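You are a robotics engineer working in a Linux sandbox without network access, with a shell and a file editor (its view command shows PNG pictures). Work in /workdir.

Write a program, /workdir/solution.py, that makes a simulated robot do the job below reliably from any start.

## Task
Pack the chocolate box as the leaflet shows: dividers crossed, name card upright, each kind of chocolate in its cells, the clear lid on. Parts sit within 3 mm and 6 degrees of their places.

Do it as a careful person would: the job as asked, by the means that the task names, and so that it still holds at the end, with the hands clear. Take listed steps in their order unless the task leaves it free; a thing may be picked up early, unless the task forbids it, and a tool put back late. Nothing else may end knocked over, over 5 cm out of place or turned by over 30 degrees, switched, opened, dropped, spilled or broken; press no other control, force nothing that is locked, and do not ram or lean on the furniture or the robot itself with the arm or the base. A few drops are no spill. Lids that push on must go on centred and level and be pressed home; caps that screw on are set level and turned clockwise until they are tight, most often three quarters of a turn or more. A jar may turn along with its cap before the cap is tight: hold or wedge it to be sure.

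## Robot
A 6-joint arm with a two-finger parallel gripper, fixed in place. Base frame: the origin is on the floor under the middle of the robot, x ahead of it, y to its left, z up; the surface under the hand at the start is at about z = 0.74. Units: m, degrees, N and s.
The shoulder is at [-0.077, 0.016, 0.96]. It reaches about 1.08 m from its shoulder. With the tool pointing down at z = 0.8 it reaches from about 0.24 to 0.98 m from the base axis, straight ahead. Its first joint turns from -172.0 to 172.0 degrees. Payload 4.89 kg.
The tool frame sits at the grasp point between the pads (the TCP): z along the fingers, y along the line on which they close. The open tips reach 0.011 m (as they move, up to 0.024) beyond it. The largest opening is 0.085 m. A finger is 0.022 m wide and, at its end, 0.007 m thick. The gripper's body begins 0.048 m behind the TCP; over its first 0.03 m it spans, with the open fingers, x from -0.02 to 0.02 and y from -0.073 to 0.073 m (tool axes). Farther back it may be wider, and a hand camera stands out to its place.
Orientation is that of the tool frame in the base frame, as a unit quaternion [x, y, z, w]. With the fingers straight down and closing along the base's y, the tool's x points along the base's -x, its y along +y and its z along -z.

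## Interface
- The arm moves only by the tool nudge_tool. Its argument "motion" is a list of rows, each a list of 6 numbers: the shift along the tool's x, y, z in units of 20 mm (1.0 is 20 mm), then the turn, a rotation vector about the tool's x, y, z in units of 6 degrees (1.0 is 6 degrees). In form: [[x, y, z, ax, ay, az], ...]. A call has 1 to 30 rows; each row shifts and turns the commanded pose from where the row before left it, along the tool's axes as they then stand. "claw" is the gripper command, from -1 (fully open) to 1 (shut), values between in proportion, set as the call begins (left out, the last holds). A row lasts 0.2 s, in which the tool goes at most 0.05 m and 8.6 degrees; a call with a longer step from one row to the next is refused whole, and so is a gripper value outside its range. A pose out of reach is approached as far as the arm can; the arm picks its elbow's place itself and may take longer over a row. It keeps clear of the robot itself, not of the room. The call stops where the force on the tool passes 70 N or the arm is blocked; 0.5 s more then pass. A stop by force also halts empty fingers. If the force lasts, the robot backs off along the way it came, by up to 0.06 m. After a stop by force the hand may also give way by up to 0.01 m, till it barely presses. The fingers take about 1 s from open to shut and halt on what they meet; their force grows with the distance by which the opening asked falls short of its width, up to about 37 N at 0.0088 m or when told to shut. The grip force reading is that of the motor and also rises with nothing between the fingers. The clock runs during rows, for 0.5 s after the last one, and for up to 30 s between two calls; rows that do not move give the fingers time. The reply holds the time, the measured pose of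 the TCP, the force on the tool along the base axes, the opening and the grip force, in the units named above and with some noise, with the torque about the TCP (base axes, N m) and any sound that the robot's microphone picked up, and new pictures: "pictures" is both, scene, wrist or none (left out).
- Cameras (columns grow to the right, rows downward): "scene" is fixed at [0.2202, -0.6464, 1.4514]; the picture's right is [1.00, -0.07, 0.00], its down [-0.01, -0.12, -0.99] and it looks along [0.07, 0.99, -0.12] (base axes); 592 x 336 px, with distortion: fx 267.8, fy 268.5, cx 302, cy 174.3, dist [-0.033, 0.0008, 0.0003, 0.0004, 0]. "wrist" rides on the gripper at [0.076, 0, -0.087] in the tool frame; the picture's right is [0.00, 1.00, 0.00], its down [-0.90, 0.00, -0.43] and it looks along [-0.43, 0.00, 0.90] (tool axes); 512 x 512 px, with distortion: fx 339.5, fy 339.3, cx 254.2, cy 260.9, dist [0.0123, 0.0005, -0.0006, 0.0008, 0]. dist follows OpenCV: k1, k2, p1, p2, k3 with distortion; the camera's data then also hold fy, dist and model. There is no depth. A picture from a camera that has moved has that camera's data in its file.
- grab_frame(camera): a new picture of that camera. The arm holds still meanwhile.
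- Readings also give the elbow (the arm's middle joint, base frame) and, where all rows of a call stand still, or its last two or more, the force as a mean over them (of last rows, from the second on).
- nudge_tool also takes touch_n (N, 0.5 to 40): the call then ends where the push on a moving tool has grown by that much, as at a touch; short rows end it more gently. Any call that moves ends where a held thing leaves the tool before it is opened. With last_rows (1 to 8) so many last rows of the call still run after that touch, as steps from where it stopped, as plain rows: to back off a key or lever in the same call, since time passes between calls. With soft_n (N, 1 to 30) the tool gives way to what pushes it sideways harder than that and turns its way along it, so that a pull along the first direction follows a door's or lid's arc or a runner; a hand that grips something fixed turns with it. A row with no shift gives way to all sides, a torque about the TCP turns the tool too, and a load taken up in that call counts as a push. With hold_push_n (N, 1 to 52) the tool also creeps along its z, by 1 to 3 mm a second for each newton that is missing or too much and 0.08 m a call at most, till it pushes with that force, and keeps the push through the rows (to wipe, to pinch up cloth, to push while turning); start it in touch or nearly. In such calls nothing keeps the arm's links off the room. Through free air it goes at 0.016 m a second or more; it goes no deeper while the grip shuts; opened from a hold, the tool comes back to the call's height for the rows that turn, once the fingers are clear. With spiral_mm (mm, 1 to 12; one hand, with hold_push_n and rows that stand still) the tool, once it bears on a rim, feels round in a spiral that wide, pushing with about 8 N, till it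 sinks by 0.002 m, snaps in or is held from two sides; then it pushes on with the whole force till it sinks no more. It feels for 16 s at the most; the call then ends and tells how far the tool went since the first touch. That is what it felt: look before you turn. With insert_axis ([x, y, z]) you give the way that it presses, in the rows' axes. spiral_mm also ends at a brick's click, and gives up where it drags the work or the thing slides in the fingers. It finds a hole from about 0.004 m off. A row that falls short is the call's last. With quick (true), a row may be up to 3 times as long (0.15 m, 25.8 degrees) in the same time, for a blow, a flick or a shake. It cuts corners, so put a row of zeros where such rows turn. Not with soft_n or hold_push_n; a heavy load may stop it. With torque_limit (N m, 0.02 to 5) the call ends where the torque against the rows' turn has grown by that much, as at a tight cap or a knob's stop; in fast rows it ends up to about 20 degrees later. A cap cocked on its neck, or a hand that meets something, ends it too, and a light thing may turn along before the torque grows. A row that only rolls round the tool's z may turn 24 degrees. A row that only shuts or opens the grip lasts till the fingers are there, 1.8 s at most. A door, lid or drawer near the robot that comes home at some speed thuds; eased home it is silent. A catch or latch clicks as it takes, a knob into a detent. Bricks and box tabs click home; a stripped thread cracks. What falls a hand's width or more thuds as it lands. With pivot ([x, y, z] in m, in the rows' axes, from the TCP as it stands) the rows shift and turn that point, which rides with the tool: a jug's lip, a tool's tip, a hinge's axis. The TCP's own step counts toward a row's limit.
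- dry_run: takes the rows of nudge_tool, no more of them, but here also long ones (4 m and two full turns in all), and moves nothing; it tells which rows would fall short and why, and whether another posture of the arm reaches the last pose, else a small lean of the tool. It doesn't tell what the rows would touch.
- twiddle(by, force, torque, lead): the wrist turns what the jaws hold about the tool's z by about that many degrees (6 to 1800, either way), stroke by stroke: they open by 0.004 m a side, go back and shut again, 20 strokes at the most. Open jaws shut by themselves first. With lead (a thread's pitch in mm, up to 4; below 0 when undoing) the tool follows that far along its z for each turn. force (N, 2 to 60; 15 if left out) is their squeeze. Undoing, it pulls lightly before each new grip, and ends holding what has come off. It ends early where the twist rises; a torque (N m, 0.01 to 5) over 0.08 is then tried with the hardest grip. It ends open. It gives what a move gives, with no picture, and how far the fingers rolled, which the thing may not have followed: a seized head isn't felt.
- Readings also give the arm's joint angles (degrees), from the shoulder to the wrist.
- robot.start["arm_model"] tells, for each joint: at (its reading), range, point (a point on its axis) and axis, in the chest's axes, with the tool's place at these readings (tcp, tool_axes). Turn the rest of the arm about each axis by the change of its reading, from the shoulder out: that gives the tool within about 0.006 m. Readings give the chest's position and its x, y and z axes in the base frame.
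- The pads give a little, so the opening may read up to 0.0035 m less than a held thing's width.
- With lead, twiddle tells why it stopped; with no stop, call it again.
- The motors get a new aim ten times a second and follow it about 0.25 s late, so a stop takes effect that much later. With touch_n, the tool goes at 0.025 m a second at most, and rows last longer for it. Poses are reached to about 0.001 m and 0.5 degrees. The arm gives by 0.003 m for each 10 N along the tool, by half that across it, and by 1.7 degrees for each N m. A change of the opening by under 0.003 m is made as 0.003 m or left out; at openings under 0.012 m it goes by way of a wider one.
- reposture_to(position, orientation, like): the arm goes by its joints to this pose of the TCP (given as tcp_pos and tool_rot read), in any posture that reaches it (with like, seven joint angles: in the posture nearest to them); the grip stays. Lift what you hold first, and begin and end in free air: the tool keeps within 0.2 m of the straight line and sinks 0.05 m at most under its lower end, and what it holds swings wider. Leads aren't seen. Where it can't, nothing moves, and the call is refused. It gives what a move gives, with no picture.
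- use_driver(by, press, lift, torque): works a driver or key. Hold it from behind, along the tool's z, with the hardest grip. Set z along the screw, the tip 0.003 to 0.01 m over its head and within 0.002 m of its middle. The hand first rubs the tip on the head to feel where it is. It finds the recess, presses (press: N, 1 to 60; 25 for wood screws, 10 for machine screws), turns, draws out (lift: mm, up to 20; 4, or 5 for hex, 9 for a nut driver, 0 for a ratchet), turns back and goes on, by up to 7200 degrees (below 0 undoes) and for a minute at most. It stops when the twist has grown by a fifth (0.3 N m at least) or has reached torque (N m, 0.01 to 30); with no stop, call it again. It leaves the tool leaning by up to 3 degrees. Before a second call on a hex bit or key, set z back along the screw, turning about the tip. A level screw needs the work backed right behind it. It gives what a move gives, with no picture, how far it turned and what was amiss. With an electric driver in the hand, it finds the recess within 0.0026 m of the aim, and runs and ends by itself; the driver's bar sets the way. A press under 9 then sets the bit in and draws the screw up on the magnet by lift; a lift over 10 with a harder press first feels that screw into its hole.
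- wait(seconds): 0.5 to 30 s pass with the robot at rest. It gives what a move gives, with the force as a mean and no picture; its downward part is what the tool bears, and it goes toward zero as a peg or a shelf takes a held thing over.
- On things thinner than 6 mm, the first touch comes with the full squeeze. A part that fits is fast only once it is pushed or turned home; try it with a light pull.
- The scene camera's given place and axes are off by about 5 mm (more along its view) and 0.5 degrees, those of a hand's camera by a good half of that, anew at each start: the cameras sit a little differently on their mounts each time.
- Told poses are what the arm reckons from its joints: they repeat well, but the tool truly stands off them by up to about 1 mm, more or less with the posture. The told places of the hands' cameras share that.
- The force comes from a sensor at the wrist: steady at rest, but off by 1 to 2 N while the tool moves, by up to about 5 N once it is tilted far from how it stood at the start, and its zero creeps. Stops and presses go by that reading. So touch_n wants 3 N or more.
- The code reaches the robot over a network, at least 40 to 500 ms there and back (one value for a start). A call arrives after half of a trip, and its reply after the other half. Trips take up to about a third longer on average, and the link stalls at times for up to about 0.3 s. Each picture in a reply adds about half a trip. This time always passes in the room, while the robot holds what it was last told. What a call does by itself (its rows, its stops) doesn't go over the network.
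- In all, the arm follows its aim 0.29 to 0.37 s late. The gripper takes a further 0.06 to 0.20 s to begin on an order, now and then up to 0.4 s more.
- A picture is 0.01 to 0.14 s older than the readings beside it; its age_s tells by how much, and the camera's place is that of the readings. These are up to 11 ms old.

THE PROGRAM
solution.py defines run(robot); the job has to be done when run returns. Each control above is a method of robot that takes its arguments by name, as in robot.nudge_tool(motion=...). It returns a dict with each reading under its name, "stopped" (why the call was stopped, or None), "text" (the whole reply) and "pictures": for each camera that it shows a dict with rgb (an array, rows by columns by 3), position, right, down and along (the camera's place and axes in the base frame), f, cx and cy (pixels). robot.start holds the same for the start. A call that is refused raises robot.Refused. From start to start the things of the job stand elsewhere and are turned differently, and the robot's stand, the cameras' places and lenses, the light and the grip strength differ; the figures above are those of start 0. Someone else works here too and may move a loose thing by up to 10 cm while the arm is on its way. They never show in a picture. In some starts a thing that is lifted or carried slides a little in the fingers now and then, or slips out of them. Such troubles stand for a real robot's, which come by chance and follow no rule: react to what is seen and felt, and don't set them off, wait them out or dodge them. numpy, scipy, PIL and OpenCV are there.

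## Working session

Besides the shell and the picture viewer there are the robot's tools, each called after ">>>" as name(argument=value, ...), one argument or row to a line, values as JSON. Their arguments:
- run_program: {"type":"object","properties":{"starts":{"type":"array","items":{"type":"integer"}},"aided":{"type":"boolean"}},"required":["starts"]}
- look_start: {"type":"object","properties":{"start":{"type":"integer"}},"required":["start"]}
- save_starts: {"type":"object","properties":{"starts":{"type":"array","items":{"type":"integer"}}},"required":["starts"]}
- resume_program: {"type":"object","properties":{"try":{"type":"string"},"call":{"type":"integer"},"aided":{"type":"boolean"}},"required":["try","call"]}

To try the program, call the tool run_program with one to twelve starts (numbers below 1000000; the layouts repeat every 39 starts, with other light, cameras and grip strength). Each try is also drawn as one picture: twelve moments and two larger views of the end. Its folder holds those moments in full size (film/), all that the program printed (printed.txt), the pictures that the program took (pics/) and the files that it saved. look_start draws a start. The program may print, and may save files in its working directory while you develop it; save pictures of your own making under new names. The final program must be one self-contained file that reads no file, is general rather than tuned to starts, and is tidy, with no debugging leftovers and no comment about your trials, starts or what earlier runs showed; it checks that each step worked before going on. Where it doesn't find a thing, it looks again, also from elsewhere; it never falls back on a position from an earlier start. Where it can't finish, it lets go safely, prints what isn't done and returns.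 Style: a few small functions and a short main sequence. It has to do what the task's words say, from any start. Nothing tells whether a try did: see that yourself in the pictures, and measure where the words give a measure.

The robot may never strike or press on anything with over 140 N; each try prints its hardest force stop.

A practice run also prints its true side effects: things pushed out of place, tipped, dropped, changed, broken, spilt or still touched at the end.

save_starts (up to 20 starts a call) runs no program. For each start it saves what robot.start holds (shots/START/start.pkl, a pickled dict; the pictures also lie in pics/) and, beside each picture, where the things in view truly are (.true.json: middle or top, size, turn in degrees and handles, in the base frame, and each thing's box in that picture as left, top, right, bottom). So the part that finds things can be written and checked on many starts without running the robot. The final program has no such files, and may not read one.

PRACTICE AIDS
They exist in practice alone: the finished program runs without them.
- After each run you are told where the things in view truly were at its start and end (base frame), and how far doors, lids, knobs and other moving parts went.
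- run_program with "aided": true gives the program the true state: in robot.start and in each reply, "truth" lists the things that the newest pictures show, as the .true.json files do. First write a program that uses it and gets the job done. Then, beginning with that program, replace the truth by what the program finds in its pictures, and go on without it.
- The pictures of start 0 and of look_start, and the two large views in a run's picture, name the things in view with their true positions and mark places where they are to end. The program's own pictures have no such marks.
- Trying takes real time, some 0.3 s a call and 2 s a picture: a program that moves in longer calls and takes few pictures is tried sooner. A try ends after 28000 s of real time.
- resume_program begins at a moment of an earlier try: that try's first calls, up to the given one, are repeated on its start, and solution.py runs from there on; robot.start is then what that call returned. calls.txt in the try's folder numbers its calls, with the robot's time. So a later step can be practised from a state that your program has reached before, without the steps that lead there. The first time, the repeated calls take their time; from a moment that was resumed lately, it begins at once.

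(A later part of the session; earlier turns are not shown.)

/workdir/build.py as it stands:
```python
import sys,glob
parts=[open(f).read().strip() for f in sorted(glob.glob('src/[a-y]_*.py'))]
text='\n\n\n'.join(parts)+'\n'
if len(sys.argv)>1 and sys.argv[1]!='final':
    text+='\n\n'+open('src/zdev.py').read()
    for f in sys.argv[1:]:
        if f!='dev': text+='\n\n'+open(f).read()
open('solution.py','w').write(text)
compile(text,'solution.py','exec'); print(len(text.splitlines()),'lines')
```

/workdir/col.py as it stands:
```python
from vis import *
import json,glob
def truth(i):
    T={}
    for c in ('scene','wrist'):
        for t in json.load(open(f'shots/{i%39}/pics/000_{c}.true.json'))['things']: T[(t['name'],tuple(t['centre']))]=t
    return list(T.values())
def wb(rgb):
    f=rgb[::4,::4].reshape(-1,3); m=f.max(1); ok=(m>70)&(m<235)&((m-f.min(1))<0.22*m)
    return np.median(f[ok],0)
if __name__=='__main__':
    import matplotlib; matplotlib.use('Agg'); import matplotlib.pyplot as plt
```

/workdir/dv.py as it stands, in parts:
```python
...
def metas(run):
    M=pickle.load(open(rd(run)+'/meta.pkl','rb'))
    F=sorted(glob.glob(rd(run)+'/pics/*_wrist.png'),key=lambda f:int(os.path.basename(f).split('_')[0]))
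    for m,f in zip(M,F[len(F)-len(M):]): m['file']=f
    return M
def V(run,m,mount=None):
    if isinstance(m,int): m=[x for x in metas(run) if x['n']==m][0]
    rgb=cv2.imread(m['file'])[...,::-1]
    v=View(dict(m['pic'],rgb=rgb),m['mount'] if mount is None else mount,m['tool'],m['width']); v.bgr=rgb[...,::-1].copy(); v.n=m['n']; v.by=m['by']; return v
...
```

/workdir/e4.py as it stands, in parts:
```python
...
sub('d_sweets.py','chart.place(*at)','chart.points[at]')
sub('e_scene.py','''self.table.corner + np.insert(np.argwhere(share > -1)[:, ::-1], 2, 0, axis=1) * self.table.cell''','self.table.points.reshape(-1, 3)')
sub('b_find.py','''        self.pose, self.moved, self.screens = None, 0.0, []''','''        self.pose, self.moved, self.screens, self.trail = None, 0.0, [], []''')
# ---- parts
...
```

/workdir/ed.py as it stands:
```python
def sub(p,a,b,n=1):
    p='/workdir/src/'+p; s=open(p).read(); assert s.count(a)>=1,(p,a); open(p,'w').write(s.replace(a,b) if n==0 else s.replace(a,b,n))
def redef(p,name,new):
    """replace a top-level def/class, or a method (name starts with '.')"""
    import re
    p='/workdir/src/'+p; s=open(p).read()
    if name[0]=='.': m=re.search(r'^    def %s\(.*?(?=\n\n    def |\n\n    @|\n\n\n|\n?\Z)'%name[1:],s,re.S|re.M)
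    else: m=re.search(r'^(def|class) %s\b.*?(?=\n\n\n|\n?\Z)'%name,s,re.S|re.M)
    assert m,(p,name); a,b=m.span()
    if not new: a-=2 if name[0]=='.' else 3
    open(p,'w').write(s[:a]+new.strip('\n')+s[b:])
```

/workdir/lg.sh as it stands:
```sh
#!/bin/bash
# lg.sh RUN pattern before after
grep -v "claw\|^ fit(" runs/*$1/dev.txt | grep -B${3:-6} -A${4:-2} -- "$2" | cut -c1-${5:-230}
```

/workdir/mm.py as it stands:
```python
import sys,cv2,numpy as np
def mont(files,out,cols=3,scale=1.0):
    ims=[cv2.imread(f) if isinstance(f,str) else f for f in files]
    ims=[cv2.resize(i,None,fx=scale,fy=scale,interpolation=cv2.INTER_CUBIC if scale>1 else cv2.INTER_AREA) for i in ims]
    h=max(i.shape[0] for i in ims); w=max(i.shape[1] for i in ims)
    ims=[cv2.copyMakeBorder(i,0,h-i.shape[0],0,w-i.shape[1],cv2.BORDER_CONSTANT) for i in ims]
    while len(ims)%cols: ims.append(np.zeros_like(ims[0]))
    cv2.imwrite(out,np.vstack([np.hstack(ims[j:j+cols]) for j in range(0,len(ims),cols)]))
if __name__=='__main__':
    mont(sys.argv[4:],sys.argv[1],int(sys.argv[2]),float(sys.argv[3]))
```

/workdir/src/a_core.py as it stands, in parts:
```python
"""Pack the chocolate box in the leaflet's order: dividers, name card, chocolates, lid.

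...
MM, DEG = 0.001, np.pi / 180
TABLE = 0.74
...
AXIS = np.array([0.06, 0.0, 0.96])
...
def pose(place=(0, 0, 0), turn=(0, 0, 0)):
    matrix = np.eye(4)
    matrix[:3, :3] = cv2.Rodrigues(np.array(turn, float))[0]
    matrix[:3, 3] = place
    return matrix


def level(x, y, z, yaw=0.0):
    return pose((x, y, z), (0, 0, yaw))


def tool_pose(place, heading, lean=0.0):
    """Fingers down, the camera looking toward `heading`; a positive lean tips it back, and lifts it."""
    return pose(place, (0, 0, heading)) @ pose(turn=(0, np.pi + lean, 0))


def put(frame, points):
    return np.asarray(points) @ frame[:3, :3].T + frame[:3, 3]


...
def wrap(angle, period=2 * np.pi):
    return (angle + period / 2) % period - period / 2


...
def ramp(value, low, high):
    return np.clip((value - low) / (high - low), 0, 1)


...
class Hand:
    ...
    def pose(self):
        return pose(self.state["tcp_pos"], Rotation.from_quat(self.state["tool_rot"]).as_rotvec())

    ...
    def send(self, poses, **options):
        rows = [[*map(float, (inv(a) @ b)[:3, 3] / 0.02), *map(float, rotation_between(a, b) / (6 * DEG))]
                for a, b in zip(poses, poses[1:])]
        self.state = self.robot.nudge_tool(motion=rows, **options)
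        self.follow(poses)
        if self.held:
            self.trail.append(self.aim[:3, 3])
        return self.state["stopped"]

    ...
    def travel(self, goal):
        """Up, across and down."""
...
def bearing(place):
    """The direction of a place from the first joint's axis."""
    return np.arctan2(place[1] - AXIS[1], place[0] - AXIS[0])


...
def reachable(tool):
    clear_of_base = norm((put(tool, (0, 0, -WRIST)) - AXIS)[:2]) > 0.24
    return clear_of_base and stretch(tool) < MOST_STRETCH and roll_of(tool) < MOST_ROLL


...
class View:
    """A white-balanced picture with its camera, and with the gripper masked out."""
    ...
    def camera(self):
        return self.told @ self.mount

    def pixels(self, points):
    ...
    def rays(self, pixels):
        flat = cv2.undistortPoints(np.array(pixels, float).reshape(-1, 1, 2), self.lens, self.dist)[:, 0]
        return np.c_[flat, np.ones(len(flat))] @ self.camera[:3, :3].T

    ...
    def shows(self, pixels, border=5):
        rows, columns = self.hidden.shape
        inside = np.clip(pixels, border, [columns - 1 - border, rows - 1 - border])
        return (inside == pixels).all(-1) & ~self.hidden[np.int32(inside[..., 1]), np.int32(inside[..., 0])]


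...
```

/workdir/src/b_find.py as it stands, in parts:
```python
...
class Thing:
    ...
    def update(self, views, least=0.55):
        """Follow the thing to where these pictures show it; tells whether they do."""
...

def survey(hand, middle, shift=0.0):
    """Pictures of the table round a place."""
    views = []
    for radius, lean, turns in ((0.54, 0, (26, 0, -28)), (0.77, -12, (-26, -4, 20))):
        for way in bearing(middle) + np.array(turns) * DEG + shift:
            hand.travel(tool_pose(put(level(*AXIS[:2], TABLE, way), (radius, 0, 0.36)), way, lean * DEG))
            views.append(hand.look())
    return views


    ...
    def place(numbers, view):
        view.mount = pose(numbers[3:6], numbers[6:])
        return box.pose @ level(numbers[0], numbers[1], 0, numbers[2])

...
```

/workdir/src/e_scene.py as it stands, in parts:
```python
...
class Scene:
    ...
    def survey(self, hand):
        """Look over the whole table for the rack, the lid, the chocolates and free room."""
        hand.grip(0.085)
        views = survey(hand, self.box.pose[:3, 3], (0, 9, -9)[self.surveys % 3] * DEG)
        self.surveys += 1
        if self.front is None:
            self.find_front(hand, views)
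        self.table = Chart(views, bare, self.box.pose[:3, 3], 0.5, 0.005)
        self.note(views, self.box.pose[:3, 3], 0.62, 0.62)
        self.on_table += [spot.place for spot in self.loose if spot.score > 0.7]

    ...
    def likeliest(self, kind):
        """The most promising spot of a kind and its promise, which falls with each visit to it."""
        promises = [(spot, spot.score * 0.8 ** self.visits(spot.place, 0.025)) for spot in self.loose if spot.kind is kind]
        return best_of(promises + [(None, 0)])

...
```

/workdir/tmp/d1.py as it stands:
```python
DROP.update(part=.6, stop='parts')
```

View /workdir/tmp/m.png

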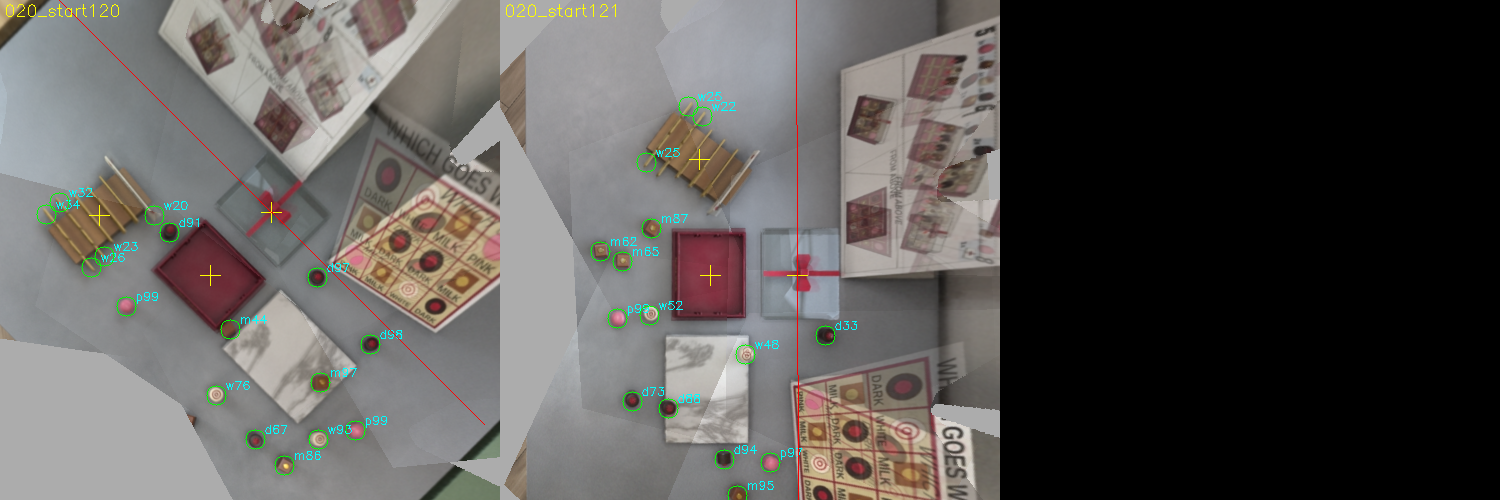

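```bash
cd /workdir && cat > cov.py <<'E'
from dv import *
rows=[]
for s in range(39):
    T=truth(s); b=np.array([t for t in T if t['name']=='chocolate box'][0]['centre'])
    rows+=[(norm((np.array(t['centre'])-AXIS)[:2]),wrap(bearing(t['centre'])-bearing(b))) for t in T if t['name'].endswith('chocolate')]
R=np.array(rows)
m=metas('020_start120')[0]; v0=V('020_start120',m)
def fake(tool):
    v=View.__new__(View); v.__dict__.update(v0.__dict__); v.told=tool@inv(v0.tool)@v0.told; v.tool=tool; v.mount=np.eye(4); return v
X,Y=np.meshgrid(np.arange(0.1,1.25,.004),np.arange(-.85,.65,.004)); pts=np.stack([X,Y,X*0+TABLE+.017],-1)
ims=[]
for rings,sh in eval(sys.argv[1]):
    c=0
    for radius,lean,turns in rings:
        for way in np.array(turns)*DEG+sh*DEG:
            t=tool_pose(put(level(*AXIS[:2], TABLE, way), (radius, 0, 0.36)), way, lean * DEG); assert reachable(t)
            v=fake(t); rays=pts-v.camera[:3,3]
            c=np.maximum(c,v.shows(v.pixels(pts),22)*(-rays[...,2]/norm(rays,axis=2)))
    im=cv2.applyColorMap(np.uint8(255*ramp(c,.4,1)),cv2.COLORMAP_VIRIDIS)
    for r,a in R: cv2.circle(im,(int((AXIS[0]+r*np.cos(a)-.1)/.004),int((r*np.sin(a)+.85)/.004)),1,(0,0,255),-1)
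    ims.append(im)
cv2.imwrite('tmp/m.png',np.hstack(ims))
E
python cov.py "[(((0.54, 0, (26, 0, -28)), (0.77, -12, (-26, -4, 20))),0),(((0.53, 8, (26, 0, -28)), (0.74, -12, (-26, -4, 20))),0),(((0.51, 5, (26, -2, -30)), (0.74, -12, (-28, -5, 19))),0),(((0.44, 5, (26, -2, -30)), (0.67, -12, (-28, -5, 19))),-10),(((0.56, 5, (26, -2, -30)), (0.79, -12, (-28, -5, 19))),10)]"
```

```text
(no output)
```

View /workdir/tmp/m.png

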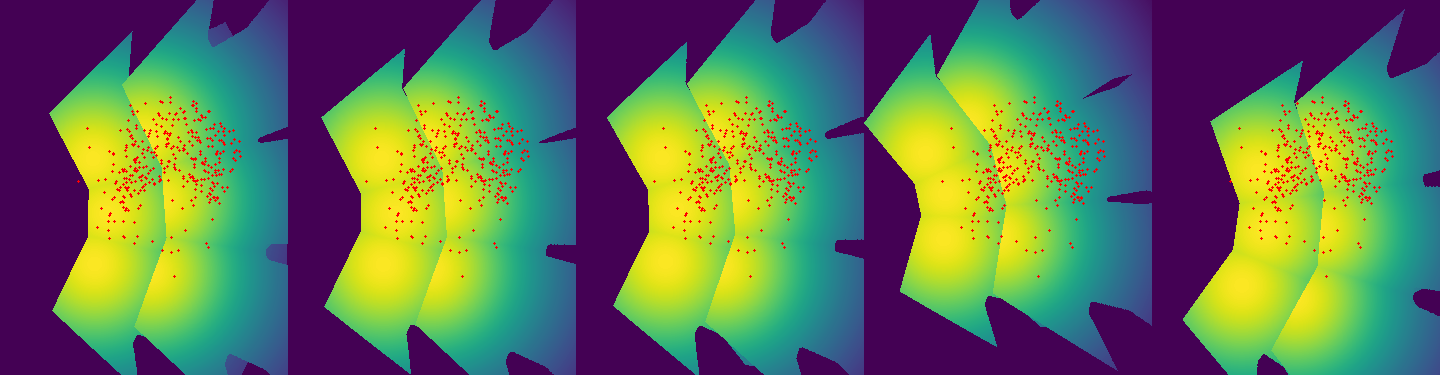

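```bash
cd /workdir && python - <<'E'
from ed import *
sub('b_find.py','''def survey(hand, middle, shift=0.0):
    """Pictures of the table round a place."""
    views = []
    for radius, lean, turns in ((0.54, 0, (26, 0, -28)), (0.77, -12, (-26, -4, 20))):
        for way in bearing(middle) + np.array(turns) * DEG + shift:
            hand.travel(tool_pose(put(level(*AXIS[:2], TABLE, way), (radius, 0, 0.36)), way, lean * DEG))''','''def survey(hand, middle, number):
    """Pictures of the table round a place, from other standpoints each time."""
    views, (farther, aside) = [], ((0, 0), (0.04, 9), (-0.07, -9), (0.04, -15), (-0.07, 15))[number % 5]
    for radius, lean, turns in ((0.53, 7, (26, 0, -28)), (0.75, -12, (-26, -4, 20))):
        for way in bearing(middle) + (np.array(turns) + aside) * DEG:
            hand.travel(tool_pose(put(level(*AXIS[:2], TABLE, way), (radius + farther, 0, 0.36)), way, lean * DEG))''')
sub('e_scene.py',"views = survey(hand, self.box.pose[:3, 3], (0, 9, -9)[self.surveys % 3] * DEG)","views = survey(hand, self.box.pose[:3, 3], self.surveys)")
E
grep "inspect\|by survey" runs/020_start121/dev.txt | cut -c1-150 | tail -42 | awk '/by survey/{if(!s)print; s=1; next}{s=0; print}'; ./lg.sh 020_start121 "inspect TROUBLE" 3 0 120
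```

```text
  look #499 by survey t=968.3
 inspect(., ., .) -> [776.6, -126.9, 750.5] yaw 0.00 tilt 0.0 [0.6s]
  look #539 by survey t=1050.1
 inspect TROUBLE no dark chocolate is where one seemed to be
  look #558 by survey t=1095.1
 inspect TROUBLE no dark chocolate is where one seemed to be
  look #577 by survey t=1142.6
 inspect TROUBLE no dark chocolate is where one seemed to be
  look #596 by survey t=1188.5
 inspect TROUBLE no dark chocolate is where one seemed to be
  look #616 by survey t=1237.4
 inspect(., ., .) -> [940.8, -90.6, 740.7] yaw -0.00 tilt 0.0 [0.6s]
 move_aside(., ., dark chocolate, [732.3, -325.3, 753.8] yaw -86.12 tilt 90.9) -> . [1.3s]
  look #200 by look_at t=395.2
  look #202 by look_at t=399.3
 inspect TROUBLE no dark chocolate is where one seemed to be
--
  look #549 by survey t=1070.3
  look #551 by look_at t=1078.6
  look #553 by look_at t=1082.6
 inspect TROUBLE no dark chocolate is where one seemed to be
--
  look #568 by survey t=1115.3
  look #570 by look_at t=1126.5
  look #572 by look_at t=1130.5
 inspect TROUBLE no dark chocolate is where one seemed to be
--
  look #587 by survey t=1162.8
  look #589 by look_at t=1171.0
  look #591 by look_at t=1175.1
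 inspect TROUBLE no dark chocolate is where one seemed to be
--
  look #606 by survey t=1208.6
  look #609 by look_at t=1221.6
  look #611 by look_at t=1225.6
 inspect TROUBLE no dark chocolate is where one seemed to be
```

```bash
cd /workdir && python dv.py 020_start121 4 0.7 200 551 570 589 609 628 630 632 2>&1 | tail -3; grep "look #6[23]" runs/020_start121/dev.txt
```

```text
  look #62 by take_part t=135.9
  look #620 by survey t=1245.2
  look #622 by survey t=1249.0
  look #624 by survey t=1253.2
  look #626 by survey t=1257.6
  look #628 by look_at t=1266.0
  look #630 by look_at t=1270.0
  look #632 by look_at t=1275.1
  look #634 by look_at t=1279.3
  look #638 by pick_chocolate t=1286.4
```

View /workdir/tmp/m.png

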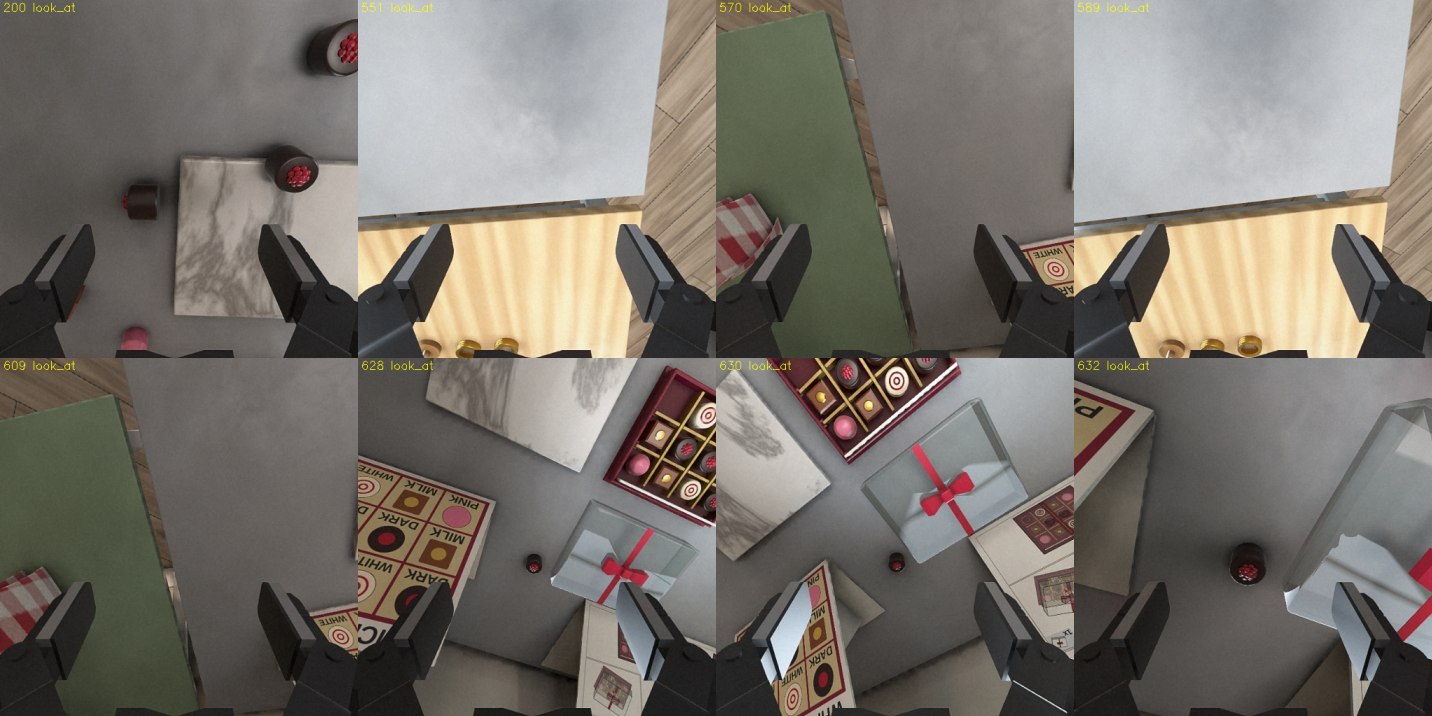

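```bash
cd /workdir && python - <<'E'
from ed import *
sub('e_scene.py',"0.8 ** self.visits","0.7 ** self.visits")
E
echo "DROP.update(sweet=.3, lid=.9, span=(.3,1))" > tmp/d1.py; python build.py tmp/drop.py tmp/d1.py
```

```text
1632 lines
```

>>> run_program(
  starts=[120,103,117,118,119,124],
)

```text
start 120: the program ran to its end; ended at 2742 s after 1360 calls; force stops 0; side effects: none; picture: runs/021_start120/film.png
truly, at the start (base frame, m): chocolate box middle [0.406, 0.519, 0.751], turned -45.0 degrees; long divider middle [0.124, 0.587, 0.756], turned -51.0 degrees; long divider middle [0.149, 0.607, 0.756], turned -51.0 degrees; short divider middle [0.173, 0.628, 0.756], turned -51.0 degrees; short divider middle [0.198, 0.648, 0.756], turned -51.0 degrees; short divider middle [0.223, 0.668, 0.756], turned -51.0 degrees; name card middle [0.248, 0.688, 0.764], turned -51.0 degrees; dark chocolate middle [0.326, 0.606, 0.754], turned 139.0 degrees; dark chocolate middle [0.728, 0.379, 0.754], turned 130.0 degrees; dark chocolate middle [0.62, 0.513, 0.754], turned 103.0 degrees; dark chocolate middle [0.496, 0.185, 0.754], turned -15.0 degrees; milk chocolate middle [0.44, 0.408, 0.752], turned -72.0 degrees; milk chocolate middle [0.624, 0.301, 0.761], turned 0.0 degrees; milk chocolate middle [0.556, 0.136, 0.751], turned 61.0 degrees; milk chocolate middle [0.359, 0.225, 0.751], turned -16.0 degrees; pink chocolate middle [0.239, 0.455, 0.752], turned -13.0 degrees
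truly, at the end (base frame, m): chocolate box middle [0.407, 0.521, 0.751], turned -46.0 degrees; long divider middle [0.418, 0.533, 0.753], turned 134.0 degrees; long divider middle [0.39, 0.505, 0.753], turned 134.0 degrees; short divider middle [0.404, 0.519, 0.753], turned -136.0 degrees; short divider middle [0.376, 0.548, 0.753], turned -136.0 degrees; short divider middle [0.432, 0.49, 0.753], turned -136.0 degrees; name card middle [0.451, 0.565, 0.761], turned -46.0 degrees; dark chocolate middle [0.417, 0.505, 0.759], turned 35.0 degrees; dark chocolate middle [0.389, 0.532, 0.759], turned 161.0 degrees; dark chocolate middle [0.39, 0.589, 0.759], turned 118.0 degrees; dark chocolate middle [0.417, 0.447, 0.759], turned 91.0 degrees; milk chocolate middle [0.361, 0.505, 0.756], turned -46.0 degrees; milk chocolate middle [0.446, 0.475, 0.756], turned 44.0 degrees; milk chocolate middle [0.362, 0.561, 0.756], turned 135.0 degrees; milk chocolate middle [0.446, 0.532, 0.756], turned 45.0 degrees; pink chocolate middle [0.474, 0.503, 0.757], turned -29.0 degrees
Trying again: the white chocolate has moved
Trying again: it slipped out of the fingers
Trying again: it slipped out of the fingers
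Trying again: it slipped out of the fingers
Trying again: it slipped out of the fingers
Trying again: the fingers met something beside the milk chocolate
Trying again: the fingers met something beside the milk chocolate
Trying again: no milk chocolate is to be seen
Trying again: the fingers met something beside the milk chocolate
Trying again: no milk chocolate is to be seen
Trying again: it slipped out of the fingers
Trying again: it slipped out of the fingers
Trying again: it slipped out of the fingers
Trying again: it slipped out of the fingers
Trying again: it slipped out of the fingers
Trying again: it slipped out of the fingers
Trying again: it slipped out of the fingers
Trying again: it slipped out of the fingers
Trying again: it slipped out of the fingers
Trying again: it slipped out of the fingers
Trying again: it slipped out of the fingers
Trying again: it slipped out of the fingers
Trying again: it slipped out of the fingers
Trying again: it slipped out of the fingers
Not done: lid

start 103: the program ran to its end; ended at 2163 s after 1056 calls; force stops 0; side effects: none; picture: runs/021_start103/film.png
truly, at the start (base frame, m): chocolate box middle [0.539, 0.504, 0.751], turned -37.0 degrees; long divider middle [0.323, 0.599, 0.756], turned -28.0 degrees; long divider middle [0.338, 0.628, 0.756], turned -28.0 degrees; short divider middle [0.353, 0.656, 0.756], turned -28.0 degrees; short divider middle [0.368, 0.684, 0.756], turned -28.0 degrees; short divider middle [0.383, 0.712, 0.756], turned -28.0 degrees; name card middle [0.398, 0.74, 0.764], turned -28.0 degrees; dark chocolate middle [0.537, 0.226, 0.754], turned -108.0 degrees; dark chocolate middle [0.607, 0.283, 0.754], turned -168.0 degrees; dark chocolate middle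 [0.73, 0.246, 0.764], turned -140.0 degrees; dark chocolate middle [0.522, 0.313, 0.754], turned 6.0 degrees; milk chocolate middle [0.882, 0.286, 0.751], turned 10.0 degrees; milk chocolate middle [0.358, 0.457, 0.751], turned -106.0 degrees; milk chocolate middle [0.772, 0.511, 0.751], turned -124.0 degrees; milk chocolate middle [0.447, 0.384, 0.751], turned -43.0 degrees; pink chocolate middle [0.809, 0.452, 0.752], turned -95.0 degrees
truly, at the end (base frame, m): chocolate box middle [0.543, 0.503, 0.751], turned -37.0 degrees; long divider middle [0.552, 0.516, 0.753], turned -37.0 degrees; long divider middle [0.529, 0.484, 0.753], turned -37.0 degrees; short divider middle [0.541, 0.5, 0.753], turned 54.0 degrees; short divider middle [0.509, 0.524, 0.753], turned 54.0 degrees; short divider middle [0.573, 0.476, 0.753], turned 54.0 degrees; name card middle [0.579, 0.553, 0.761], turned -37.0 degrees; dark chocolate middle [0.613, 0.166, 0.754], turned -119.0 degrees; dark chocolate middle [0.551, 0.488, 0.759], turned -116.0 degrees; dark chocolate middle [0.524, 0.511, 0.759], turned -100.0 degrees; dark chocolate middle [0.515, 0.567, 0.759], turned 102.0 degrees; milk chocolate middle [0.58, 0.521, 0.756], turned 53.0 degrees; milk chocolate middle [0.588, 0.464, 0.756], turned -127.0 degrees; milk chocolate middle [0.64, 0.465, 0.751], turned 143.0 degrees; milk chocolate middle [0.492, 0.535, 0.756], turned -36.0 degrees; pink chocolate middle [0.468, 0.502, 0.757], turned -80.0 degrees
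Trying again: it slipped out of the fingers
Trying again: it slipped out of the fingers
Trying again: it slipped out of the fingers
Trying again: it slipped out of the fingers
Trying again: the milk chocolate is not between the fingers
Trying again: the milk chocolate is not between the fingers
Trying again: the milk chocolate is not between the fingers
Trying again: the milk chocolate is not between the fingers
Trying again: the milk chocolate is not between the fingers
Trying again: the milk chocolate is not between the fingers
Trying again: the milk chocolate is not between the fingers
Trying again: the milk chocolate is not between the fingers
Trying again: the milk chocolate is not between the fingers
Trying again: the milk chocolate is not between the fingers
Trying again: the milk chocolate is not between the fingers
Trying again: the milk chocolate is not between the fingers
Trying again: the milk chocolate is not between the fingers
Trying again: the milk chocolate is not between the fingers
Trying again: the milk chocolate is not between the fingers
Trying again: the milk chocolate is not between the fingers
Trying again: the milk chocolate is not between the fingers
Trying again: the milk chocolate is not between the fingers
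Trying again: the milk chocolate is not between the fingers
Trying again: the milk chocolate is not between the fingers
Trying again: the milk chocolate is not between the fingers
Trying again: the milk chocolate is not between the fingers
Trying again: the milk chocolate is not between the fingers
Trying again: the milk chocolate is not between the fingers
Trying again: the milk chocolate is not between the fingers
Trying again: the milk chocolate is not between the fingers
Not done: chocolates, lid

start 117: the program ran to its end; ended at 1835 s after 922 calls; force stops 0; side effects: none; picture: runs/021_start117/film.png
truly, at the start (base frame, m): chocolate box middle [0.394, 0.652, 0.751], turned -10.0 degrees; long divider middle [0.177, 0.687, 0.756], turned -12.0 degrees; long divider middle [0.184, 0.718, 0.756], turned -12.0 degrees; short divider middle [0.19, 0.75, 0.756], turned -12.0 degrees; short divider middle [0.197, 0.781, 0.756], turned -12.0 degrees; short divider middle [0.203, 0.812, 0.756], turned -12.0 degrees; name card middle [0.21, 0.843, 0.764], turned -12.0 degrees; dark chocolate middle [0.374, 0.42, 0.754], turned -148.0 degrees; dark chocolate middle [0.659, 0.638, 0.764], turned 39.0 degrees; dark chocolate middle [0.725, 0.485, 0.754], turned 144.0 degrees; milk chocolate middle [0.695, 0.768, 0.751], turned 81.0 degrees; milk chocolate middle [0.578, 0.445, 0.751], turned 3.0 degrees; milk chocolate middle [0.507, 0.473, 0.751], turned 3.0 degrees; milk chocolate middle [0.359, 0.521, 0.751], turned -158.0 degrees; pink chocolate middle [0.72, 0.641, 0.762], turned 102.0 degrees; white chocolate middle [0.652, 0.443, 0.75], turned -35.0 degrees
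truly, at the end (base frame, m): chocolate box middle [0.395, 0.654, 0.751], turned -9.0 degrees; long divider middle [0.398, 0.67, 0.753], turned -9.0 degrees; long divider middle [0.392, 0.63, 0.753], turned -9.0 degrees; short divider middle [0.395, 0.65, 0.753], turned 81.0 degrees; short divider middle [0.355, 0.656, 0.753], turned 81.0 degrees; short divider middle [0.434, 0.644, 0.753], turned 81.0 degrees; name card middle [0.405, 0.715, 0.761], turned -9.0 degrees; dark chocolate middle [0.375, 0.652, 0.759], turned 73.0 degrees; dark chocolate middle [0.345, 0.706, 0.759], turned -179.0 degrees; dark chocolate middle [0.414, 0.645, 0.759], turned 142.0 degrees; milk chocolate middle [0.369, 0.614, 0.756], turned 79.0 degrees; milk chocolate middle [0.335, 0.659, 0.756], turned 80.0 degrees; milk chocolate middle [0.421, 0.685, 0.756], turned 80.0 degrees; milk chocolate middle [0.454, 0.64, 0.756], turned -100.0 degrees; pink chocolate middle [0.329, 0.62, 0.757], turned -85.0 degrees; pink chocolate middle [0.461, 0.675, 0.757], turned 152.0 degrees
Trying again: it slipped out of the fingers
Trying again: a white chocolate lay amiss in the box
Trying again: it slipped out of the fingers
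Trying again: it slipped out of the fingers
Trying again: the dark chocolate is not between the fingers
Trying again: the dark chocolate is not between the fingers
Trying again: the dark chocolate is not between the fingers
Trying again: the dark chocolate is not between the fingers
Trying again: the dark chocolate is not between the fingers
Trying again: the dark chocolate is not between the fingers
Trying again: the dark chocolate is not between the fingers
Not done: lid

start 118: the program ran to its end; ended at 1549 s after 774 calls; force stops 0; side effects: none; picture: runs/021_start118/film.png
truly, at the start (base frame, m): chocolate box middle [0.68, 0.227, 0.751], turned 0.0 degrees; long divider middle [0.697, 0.484, 0.756], turned -93.0 degrees; long divider middle [0.729, 0.482, 0.756], turned -93.0 degrees; short divider middle [0.761, 0.48, 0.756], turned -93.0 degrees; short divider middle [0.793, 0.478, 0.756], turned -93.0 degrees; short divider middle [0.825, 0.476, 0.756], turned -93.0 degrees; name card middle [0.857, 0.474, 0.764], turned -93.0 degrees; dark chocolate middle [0.845, 0.155, 0.754], turned -141.0 degrees; dark chocolate middle [0.82, 0.073, 0.764], turned 14.0 degrees; dark chocolate middle [0.84, -0.043, 0.764], turned 127.0 degrees; dark chocolate middle [0.897, -0.089, 0.758], turned -117.0 degrees; milk chocolate middle [0.681, 0.108, 0.751], turned 56.0 degrees; milk chocolate middle [0.612, 0.056, 0.751], turned -114.0 degrees; milk chocolate middle [0.795, -0.196, 0.751], turned -9.0 degrees; milk chocolate middle [0.733, -0.172, 0.751], turned 152.0 degrees; pink chocolate middle [0.769, 0.339, 0.752], turned 65.0 degrees
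truly, at the end (base frame, m): chocolate box middle [0.68, 0.229, 0.751], turned 0.0 degrees; long divider middle [0.679, 0.245, 0.753], turned 180.0 degrees; long divider middle [0.679, 0.205, 0.753], turned 180.0 degrees; short divider middle [0.679, 0.225, 0.753], turned -90.0 degrees; short divider middle [0.639, 0.225, 0.753], turned -90.0 degrees; short divider middle [0.719, 0.225, 0.753], turned -91.0 degrees; name card middle [0.68, 0.291, 0.761], turned 0.0 degrees; dark chocolate middle [0.739, 0.184, 0.759], turned -117.0 degrees; dark chocolate middle [0.66, 0.224, 0.759], turned 74.0 degrees; dark chocolate middle [0.619, 0.264, 0.759], turned -143.0 degrees; dark chocolate middle [0.699, 0.225, 0.759], turned -118.0 degrees; milk chocolate middle [0.658, 0.185, 0.756], turned 89.0 degrees; milk chocolate middle [0.62, 0.224, 0.756], turned 0.0 degrees; milk chocolate middle [0.739, 0.225, 0.756], turned 0.0 degrees; milk chocolate middle [0.699, 0.264, 0.756], turned -90.0 degrees; pink chocolate middle [0.74, 0.263, 0.757], turned 138.0 degrees
Trying again: it slipped out of the fingers
Trying again: it slipped out of the fingers
Trying again: it slipped out of the fingers
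Trying again: it slipped out of the fingers
Trying again: it slipped out of the fingers
Trying again: a milk chocolate lay amiss in the box
Trying again: the white chocolate has moved
The box is packed.

start 119: the program ran to its end; ended at 579 s after 240 calls; force stops 0; side effects: none; picture: runs/021_start119/film.png
truly, at the start (base frame, m): chocolate box middle [0.337, 0.615, 0.751], turned -178.0 degrees; long divider middle [0.104, 0.53, 0.756], turned -8.0 degrees; long divider middle [0.108, 0.562, 0.756], turned -8.0 degrees; short divider middle [0.113, 0.593, 0.756], turned -8.0 degrees; short divider middle [0.117, 0.625, 0.756], turned -8.0 degrees; short divider middle [0.121, 0.657, 0.756], turned -8.0 degrees; name card middle [0.125, 0.689, 0.764], turned -8.0 degrees; dark chocolate middle [0.726, 0.73, 0.754], turned 8.0 degrees; dark chocolate middle [0.665, 0.753, 0.754], turned 13.0 degrees; dark chocolate middle [0.589, 0.733, 0.754], turned 0.0 degrees; dark chocolate middle [0.565, 0.396, 0.754], turned -75.0 degrees; milk chocolate middle [0.317, 0.466, 0.751], turned 95.0 degrees; milk chocolate middle [0.762, 0.613, 0.751], turned 148.0 degrees; milk chocolate middle [0.533, 0.762, 0.751], turned 47.0 degrees; milk chocolate middle [0.518, 0.705, 0.751], turned 95.0 degrees; pink chocolate middle [0.409, 0.44, 0.752], turned 99.0 degrees
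truly, at the end (base frame, m): chocolate box middle [0.337, 0.615, 0.751], turned -178.0 degrees; long divider middle [0.106, 0.548, 0.754], turned -8.0 degrees; long divider middle [0.109, 0.568, 0.756], turned -8.0 degrees; short divider middle [0.113, 0.599, 0.756], turned -8.0 degrees; short divider middle [0.118, 0.631, 0.756], turned -8.0 degrees; short divider middle [0.122, 0.662, 0.756], turned -8.0 degrees; name card middle [0.127, 0.697, 0.764], turned -8.0 degrees; dark chocolate middle [0.589, 0.733, 0.754], turned 0.0 degrees; dark chocolate middle [0.565, 0.396, 0.754], turned -75.0 degrees; milk chocolate middle [0.317, 0.466, 0.751], turned 95.0 degrees; milk chocolate middle [0.762, 0.613, 0.751], turned 148.0 degrees; milk chocolate middle [0.533, 0.762, 0.751], turned 47.0 degrees; milk chocolate middle [0.518, 0.705, 0.751], turned 95.0 degrees; pink chocolate middle [0.409, 0.44, 0.752], turned 99.0 degrees; pink chocolate middle [0.494, 0.54, 0.762], turned -117.0 degrees; white chocolate middle [0.544, 0.464, 0.75], turned 11.0 degrees
Trying again: it slipped out of the fingers
Trying again: the long divider is not between the fingers
Trying again: the long divider is not between the fingers
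Trying again: the long divider is not between the fingers
Trying again: the fingers met something at the long divider
Trying again: the fingers met something at the long divider
Trying again: the fingers met something at the long divider
Trying again: the long divider is not between the fingers
Not done: long divider, long divider, short divider, short divider, short divider, name card, chocolates, lid

start 124: the program ran to its end; ended at 2042 s after 951 calls; force stops 0; side effects: none; picture: runs/021_start124/film.png
truly, at the start (base frame, m): chocolate box middle [0.412, 0.613, 0.751], turned 2.0 degrees; long divider middle [0.189, 0.526, 0.756], turned 5.0 degrees; long divider middle [0.186, 0.558, 0.756], turned 5.0 degrees; short divider middle [0.184, 0.59, 0.756], turned 5.0 degrees; short divider middle [0.181, 0.622, 0.756], turned 5.0 degrees; short divider middle [0.178, 0.654, 0.756], turned 5.0 degrees; name card middle [0.176, 0.685, 0.764], turned 5.0 degrees; dark chocolate middle [0.524, 0.361, 0.754], turned -136.0 degrees; dark chocolate middle [0.799, 0.536, 0.754], turned 31.0 degrees; dark chocolate middle [0.677, 0.745, 0.754], turned -157.0 degrees; dark chocolate middle [0.608, 0.714, 0.754], turned -30.0 degrees; milk chocolate middle [0.618, 0.537, 0.761], turned -157.0 degrees; milk chocolate middle [0.557, 0.743, 0.751], turned -158.0 degrees; milk chocolate middle [0.538, 0.481, 0.751], turned 179.0 degrees; milk chocolate middle [0.456, 0.442, 0.751], turned -165.0 degrees; pink chocolate middle [0.693, 0.47, 0.752], turned 130.0 degrees
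truly, at the end (base frame, m): chocolate box middle [0.413, 0.612, 0.751], turned 2.0 degrees; long divider middle [0.412, 0.629, 0.753], turned 2.0 degrees; long divider middle [0.413, 0.588, 0.753], turned 2.0 degrees; short divider middle [0.413, 0.609, 0.753], turned 92.0 degrees; short divider middle [0.373, 0.607, 0.753], turned 92.0 degrees; short divider middle [0.453, 0.61, 0.753], turned 92.0 degrees; name card middle [0.411, 0.675, 0.761], turned 2.0 degrees; dark chocolate middle [0.524, 0.361, 0.754], turned -136.0 degrees; dark chocolate middle [0.351, 0.646, 0.759], turned 78.0 degrees; dark chocolate middle [0.677, 0.745, 0.754], turned -157.0 degrees; dark chocolate middle [0.58, 0.677, 0.764], turned 17.0 degrees; milk chocolate middle [0.352, 0.606, 0.756], turned -88.0 degrees; milk chocolate middle [0.557, 0.743, 0.751], turned -158.0 degrees; milk chocolate middle [0.538, 0.481, 0.751], turned 179.0 degrees; milk chocolate middle [0.431, 0.648, 0.756], turned -89.0 degrees; pink chocolate middle [0.328, 0.432, 0.752], turned -170.0 degrees
Trying again: it slipped out of the fingers
Trying again: a dark chocolate lay amiss in the box
Trying again: the dark chocolate is not between the fingers
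Trying again: the dark chocolate is not between the fingers
Trying again: the dark chocolate is not between the fingers
Trying again: the dark chocolate is not between the fingers
Trying again: the dark chocolate is not between the fingers
Trying again: the dark chocolate is not between the fingers
Trying again: the dark chocolate is not between the fingers
Trying again: the dark chocolate is not between the fingers
Trying again: the dark chocolate is not between the fingers
Trying again: the dark chocolate is not between the fingers
Trying again: the dark chocolate is not between the fingers
Trying again: the dark chocolate is not between the fingers
Trying again: the dark chocolate is not between the fingers
Trying again: the dark chocolate is not between the fingers
Trying again: the dark chocolate is not between the fingers
Trying again: the dark chocolate is not between the fingers
Trying again: the dark chocolate is not between the fingers
Trying again: the dark chocolate is not between the fingers
Trying again: the dark chocolate is not between the fingers
Trying again: the dark chocolate is not between the fingers
Trying again: the dark chocolate is not between the fingers
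Trying again: the dark chocolate is not between the fingers
Trying again: the dark chocolate is not between the fingers
Trying again: the dark chocolate is not between the fingers
Trying again: the dark chocolate is not between the fingers
Trying again: the dark chocolate is not between the fingers
Trying again: the dark chocolate is not between the fingers
Trying again: the dark chocolate is not between the fingers
Not done: chocolates, lid
```

```bash
cd /workdir; grep -v "^ fit(\|look #\|^ seek\|^ track\|claw': [0-9.-]*} tcp.*w 0.08" runs/021_start119/dev.txt | sed -n 3,75p | cut -c1-200 | sed 's/nudge_tool//; s/np.float64//g'
```

```text
   #35  {'claw': 0.576} tcp [0.1137, 0.595, 0.9036] F [-0.4, -0.1, -0.2] w 0.0177 g 0.1 STOP None []
 fit_slot(., long divider, [104.8, 530.8, 748.0] yaw -7.54 tilt 0.0) -> ([104.4, 530.9, 748.0] yaw -7.58 tilt 0.0, 0.9573) [0.2s]
 fit_slot(., long divider, [104.4, 530.9, 748.0] yaw -7.58 tilt 0.0) -> ([104.5, 531.0, 748.0] yaw -7.55 tilt 0.0, 0.9609) [0.3s]
   #41  {'touch_n': 6} tcp [0.104, 0.5306, 0.7805] F [-0.3, 0.4, -0.1] w 0.0177 g 0.0 STOP None []
 lower(., [104.5, 531.0, 780.4] yaw 172.45 tilt 180.0, 6, 0.0040) -> 0.0001 [0.0s]
   #42  {'claw': 1.0} tcp [0.104, 0.5305, 0.7804] F [-0.3, 0.3, -0.2] w 0.0027 g 19.9 STOP None []
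 take_part(., ., long divider, [104.8, 530.8, 748.0] yaw -7.54 tilt 0.0) -> [-0.5, 0.0, 32.4] yaw 180.00 tilt 180.0 [0.7s]
   #45  {} tcp [0.1631, 0.5482, 0.8547] F [0.3, 0.4, -0.4] w 0.0 g 19.2 STOP stopped in row 4: the held thing left the tool; the commanded pose is now the measured one []
 insert TROUBLE it slipped out of the fingers
 fit_part TROUBLE it slipped out of the fingers
 free_hand(.) -> None [0.0s]
 find_fallen(., ., long divider, (., ., 0.0120), ((#), (#)), ([0.0, 0.0, -2.0] yaw 0.00 tilt 0.0, [0.0, 4.0, -0.9] yaw 0.00 tilt 30.0, [0.0, 6.9, 2.0] yaw 0.00 tilt 60.0, [0.0, 8.0, 6.0] yaw 0.00 tilt
MARKS [((1.01), (0.25)), ((-1.2), (-0.25)), ((1.01), (0.25)), ((-1.2), (-0.25))]
 find_part(., ., long divider) -> [104.2, 530.5, 751.3] yaw 172.52 tilt 75.8 [4.2s]
 plan_rescue(., long divider, [104.2, 530.5, 751.3] yaw 172.52 tilt 75.8) -> ([105.0, 537.6, 776.8] yaw 172.52 tilt 177.8, [-0.0, -8.0, 25.2] yaw -0.00 tilt 102.0, 0.0160) [0.2s]
 plan_rescue(., long divider, [104.2, 530.5, 751.3] yaw 172.52 tilt 75.8) -> ([105.0, 537.6, 776.8] yaw 172.52 tilt 177.8, [-0.0, -8.0, 25.2] yaw -0.00 tilt 102.0, 0.0160) [0.2s]
   #67  {'claw': 0.365} tcp [0.4514, 0.3844, 0.9816] F [-0.3, 0.4, -0.4] w 0.0272 g 0.1 STOP None []
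   #70  {'touch_n': 4} tcp [0.1046, 0.538, 0.7814] F [-0.1, 0.8, 0.3] w 0.0272 g 0.0 STOP stopped in row 16: the force on the tool changed by as much as was asked; the commanded pose now lie
 lower(., [105.0, 537.6, 775.8] yaw 172.52 tilt 177.8) -> 0.0056 [0.0s]
   #72  {'claw': 1.0} tcp [0.1046, 0.5381, 0.7815] F [-0.3, 0.4, -0.4] w 0.0 g 17.7 STOP None []
   #74  {'claw': 0.812} tcp [0.1046, 0.5381, 0.7815] F [-0.2, 0.3, -0.4] w 0.0082 g 0.1 STOP None []
 set_up TROUBLE the long divider is not between the fingers
 recover TROUBLE the long divider is not between the fingers
 fit_part TROUBLE the long divider is not between the fingers
 free_hand(.) -> None [0.0s]
 find_fallen(., ., long divider, (., ., 0.0120), ((#), (#)), ([0.0, 0.0, -2.0] yaw 0.00 tilt 0.0, [0.0, 4.0, -0.9] yaw 0.00 tilt 30.0, [0.0, 6.9, 2.0] yaw 0.00 tilt 60.0, [0.0, 8.0, 6.0] yaw 0.00 tilt
MARKS [((1.09), (0.1)), ((-1.2), (-0.1)), ((1.09), (0.1)), ((-1.2), (-0.1))]
 find_part(., ., long divider) -> [104.1, 529.9, 753.6] yaw 172.51 tilt 84.2 [3.4s]
 plan_rescue(., long divider, [104.1, 529.9, 753.6] yaw 172.51 tilt 84.2) -> ([119.6, 533.5, 777.8] yaw 172.51 tilt 174.2, [15.0, -8.0, 23.5] yaw -0.00 tilt 90.0, 0.0160) [0.2s]
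 plan_rescue(., long divider, [104.1, 529.9, 753.6] yaw 172.51 tilt 84.2) -> ([119.6, 533.5, 777.8] yaw 172.51 tilt 174.2, [15.0, -8.0, 23.5] yaw -0.00 tilt 90.0, 0.0160) [0.3s]
   #97  {'claw': 0.365} tcp [0.4517, 0.3845, 0.9822] F [0.0, 0.2, -0.6] w 0.0272 g 0.0 STOP None []
   #100  {'touch_n': 4} tcp [0.1201, 0.534, 0.7794] F [-0.4, 0.5, 3.4] w 0.0275 g 0.3 STOP None []
 lower(., [119.6, 533.6, 776.8] yaw 172.51 tilt 174.2) -> 0.0026 [0.0s]
   #101  {'claw': 1.0} tcp [0.1196, 0.5333, 0.7801] F [0.1, 0.4, 0.7] w 0.0 g 14.5 STOP stopped in row 2: the held thing left the tool; the commanded pose is now the measured one []
   #103  {'claw': 0.812} tcp [0.1196, 0.5333, 0.7804] F [0.0, 0.7, 0.2] w 0.0082 g 0.1 STOP None []
 set_up TROUBLE the long divider is not between the fingers
 recover TROUBLE the long divider is not between the fingers
 fit_part TROUBLE the long divider is not between the fingers
 free_hand(.) -> None [0.0s]
 find_fallen(., ., long divider, (., ., 0.0120), ((#), (#)), ([0.0, 0.0, -2.0] yaw 0.00 tilt 0.0, [0.0, 4.0, -0.9] yaw 0.00 tilt 30.0, [0.0, 6.9, 2.0] yaw 0.00 tilt 60.0, [0.0, 8.0, 6.0] yaw 0.00 tilt
MARKS [((0.77), (0.33)), ((-1.2), (-0.33)), ((0.77), (0.33)), ((-1.2), (-0.33))]
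 find_part(., ., long divider) -> [104.8, 533.7, 750.8] yaw 172.18 tilt 70.5 [4.1s]
 plan_rescue(., long divider, [104.8, 533.7, 750.8] yaw 172.18 tilt 70.5) -> ([90.5, 540.4, 776.7] yaw 172.18 tilt 172.4, [-15.0, -8.0, 25.2] yaw -0.00 tilt 102.0, 0.0160) [0.2s]
 plan_rescue(., long divider, [104.8, 533.7, 750.8] yaw 172.18 tilt 70.5) -> ([90.5, 540.4, 776.7] yaw 172.18 tilt 172.4, [-15.0, -8.0, 25.2] yaw -0.00 tilt 102.0, 0.0160) [0.2s]
   #126  {'claw': 0.365} tcp [0.4525, 0.3856, 0.9814] F [-0.3, 0.3, -0.9] w 0.0275 g 0.0 STOP None []
   #129  {'touch_n': 4} tcp [0.09, 0.5395, 0.7792] F [0.0, 0.3, -0.4] w 0.0275 g 0.6 STOP stopped in row 16: the force on the tool changed by as much as was asked; the commanded pose now lie
 lower(., [90.5, 540.5, 775.7] yaw 172.18 tilt 172.4) -> 0.0035 [0.0s]
   #131  {'claw': 1.0} tcp [0.0901, 0.5394, 0.7798] F [0.0, 0.6, 0.0] w 0.0 g 14.5 STOP None []
   #133  {'claw': 0.812} tcp [0.0901, 0.5394, 0.7798] F [-0.2, 0.3, -0.6] w 0.0082 g 0.1 STOP None []
 set_up TROUBLE the long divider is not between the fingers
 recover TROUBLE the long divider is not between the fingers
 fit_part TROUBLE the long divider is not between the fingers
 free_hand(.) -> None [0.0s]
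 find_fallen(., ., long divider, (., ., 0.0120), ((#), (#)), ([0.0, 0.0, -2.0] yaw 0.00 tilt 0.0, [0.0, 4.0, -0.9] yaw 0.00 tilt 30.0, [0.0, 6.9, 2.0] yaw 0.00 tilt 60.0, [0.0, 8.0, 6.0] yaw 0.00 tilt
MARKS [((0.62), (0.01)), ((-1.2), (-0.01)), ((0.62), (0.01)), ((-1.2), (-0.01))]
 find_part(., ., long divider) -> [105.9, 540.9, 755.0] yaw 172.17 tilt 89.3 [4.6s]
 plan_rescue(., long divider, [105.9, 540.9, 755.0] yaw 172.17 tilt 89.3) -> ([106.9, 548.5, 778.6] yaw 172.17 tilt 179.3, [-0.0, -8.0, 23.5] yaw -0.00 tilt 90.0, 0.0160) [0.3s]
 plan_rescue(., long divider, [105.9, 540.9, 755.0] yaw 172.17 tilt 89.3) -> ([106.9, 548.5, 778.6] yaw 172.17 tilt 179.3, [-0.0, -8.0, 23.5] yaw -0.00 tilt 90.0, 0.0160) [0.3s]
   #156  {'claw': 0.365} tcp [0.4515, 0.3848, 0.9815] F [-0.9, 0.1, -1.0] w 0.0275 g 0.0 STOP None []
   #159  {'touch_n': 4} tcp [0.1055, 0.5483, 0.7878] F [-0.1, 0.4, 0.5] w 0.0275 g 0.0 STOP stopped in row 14: the force on the tool changed by as much as was asked; the commanded pose now l
 lower(., [106.9, 548.5, 777.6] yaw 172.17 tilt 179.3) -> 0.0102 [0.0s]
 set_up TROUBLE the fingers met something at the long divider
 recover TROUBLE the fingers met something at the long divider
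 fit_part TROUBLE the fingers met something at the long divider
 free_hand(.) -> None [0.0s]
 find_fallen(., ., long divider, (., ., 0.0120), ((#), (#)), ([0.0, 0.0, -2.0] yaw 0.00 tilt 0.0, [0.0, 4.0, -0.9] yaw 0.00 tilt 30.0, [0.0, 6.9, 2.0] yaw 0.00 tilt 60.0, [0.0, 8.0, 6.0] yaw 0.00 tilt
MARKS [((0.32), (0.01)), ((-1.2), (-0.01)), ((0.32), (0.01)), ((-1.2), (-0.01))]
 find_part(., ., long divider) -> [105.8, 540.9, 755.2] yaw 172.17 tilt 89.6 [4.5s]
 plan_rescue(., long divider, [105.8, 540.9, 755.2] yaw 172.17 tilt 89.6) -> ([92.0, 550.7, 778.8] yaw 172.17 tilt 179.5, [-15.0, -8.0, 23.5] yaw -0.00 tilt 90.0, 0.0160) [0.3s]
 plan_rescue(., long divider, [105.8, 540.9, 755.2] yaw 172.17 tilt 89.6) -> ([92.0, 550.7, 778.8] yaw 172.17 tilt 179.5, [-15.0, -8.0, 23.5] yaw -0.00 tilt 90.0, 0.0160) [0.2s]
   #181  {'claw': 0.365} tcp [0.4518, 0.3851, 0.982] F [-0.6, 0.6, -1.2] w 0.0272 g 0.1 STOP None []
   #184  {'touch_n': 4} tcp [0.0907, 0.5506, 0.7876] F [0.2, 0.5, 0.7] w 0.0272 g 0.1 STOP stopped in row 14: the force on the tool changed by as much as was asked; the commanded pose now li
 lower(., [92.0, 550.8, 777.8] yaw 172.17 tilt 179.5) -> 0.0098 [0.0s]
```

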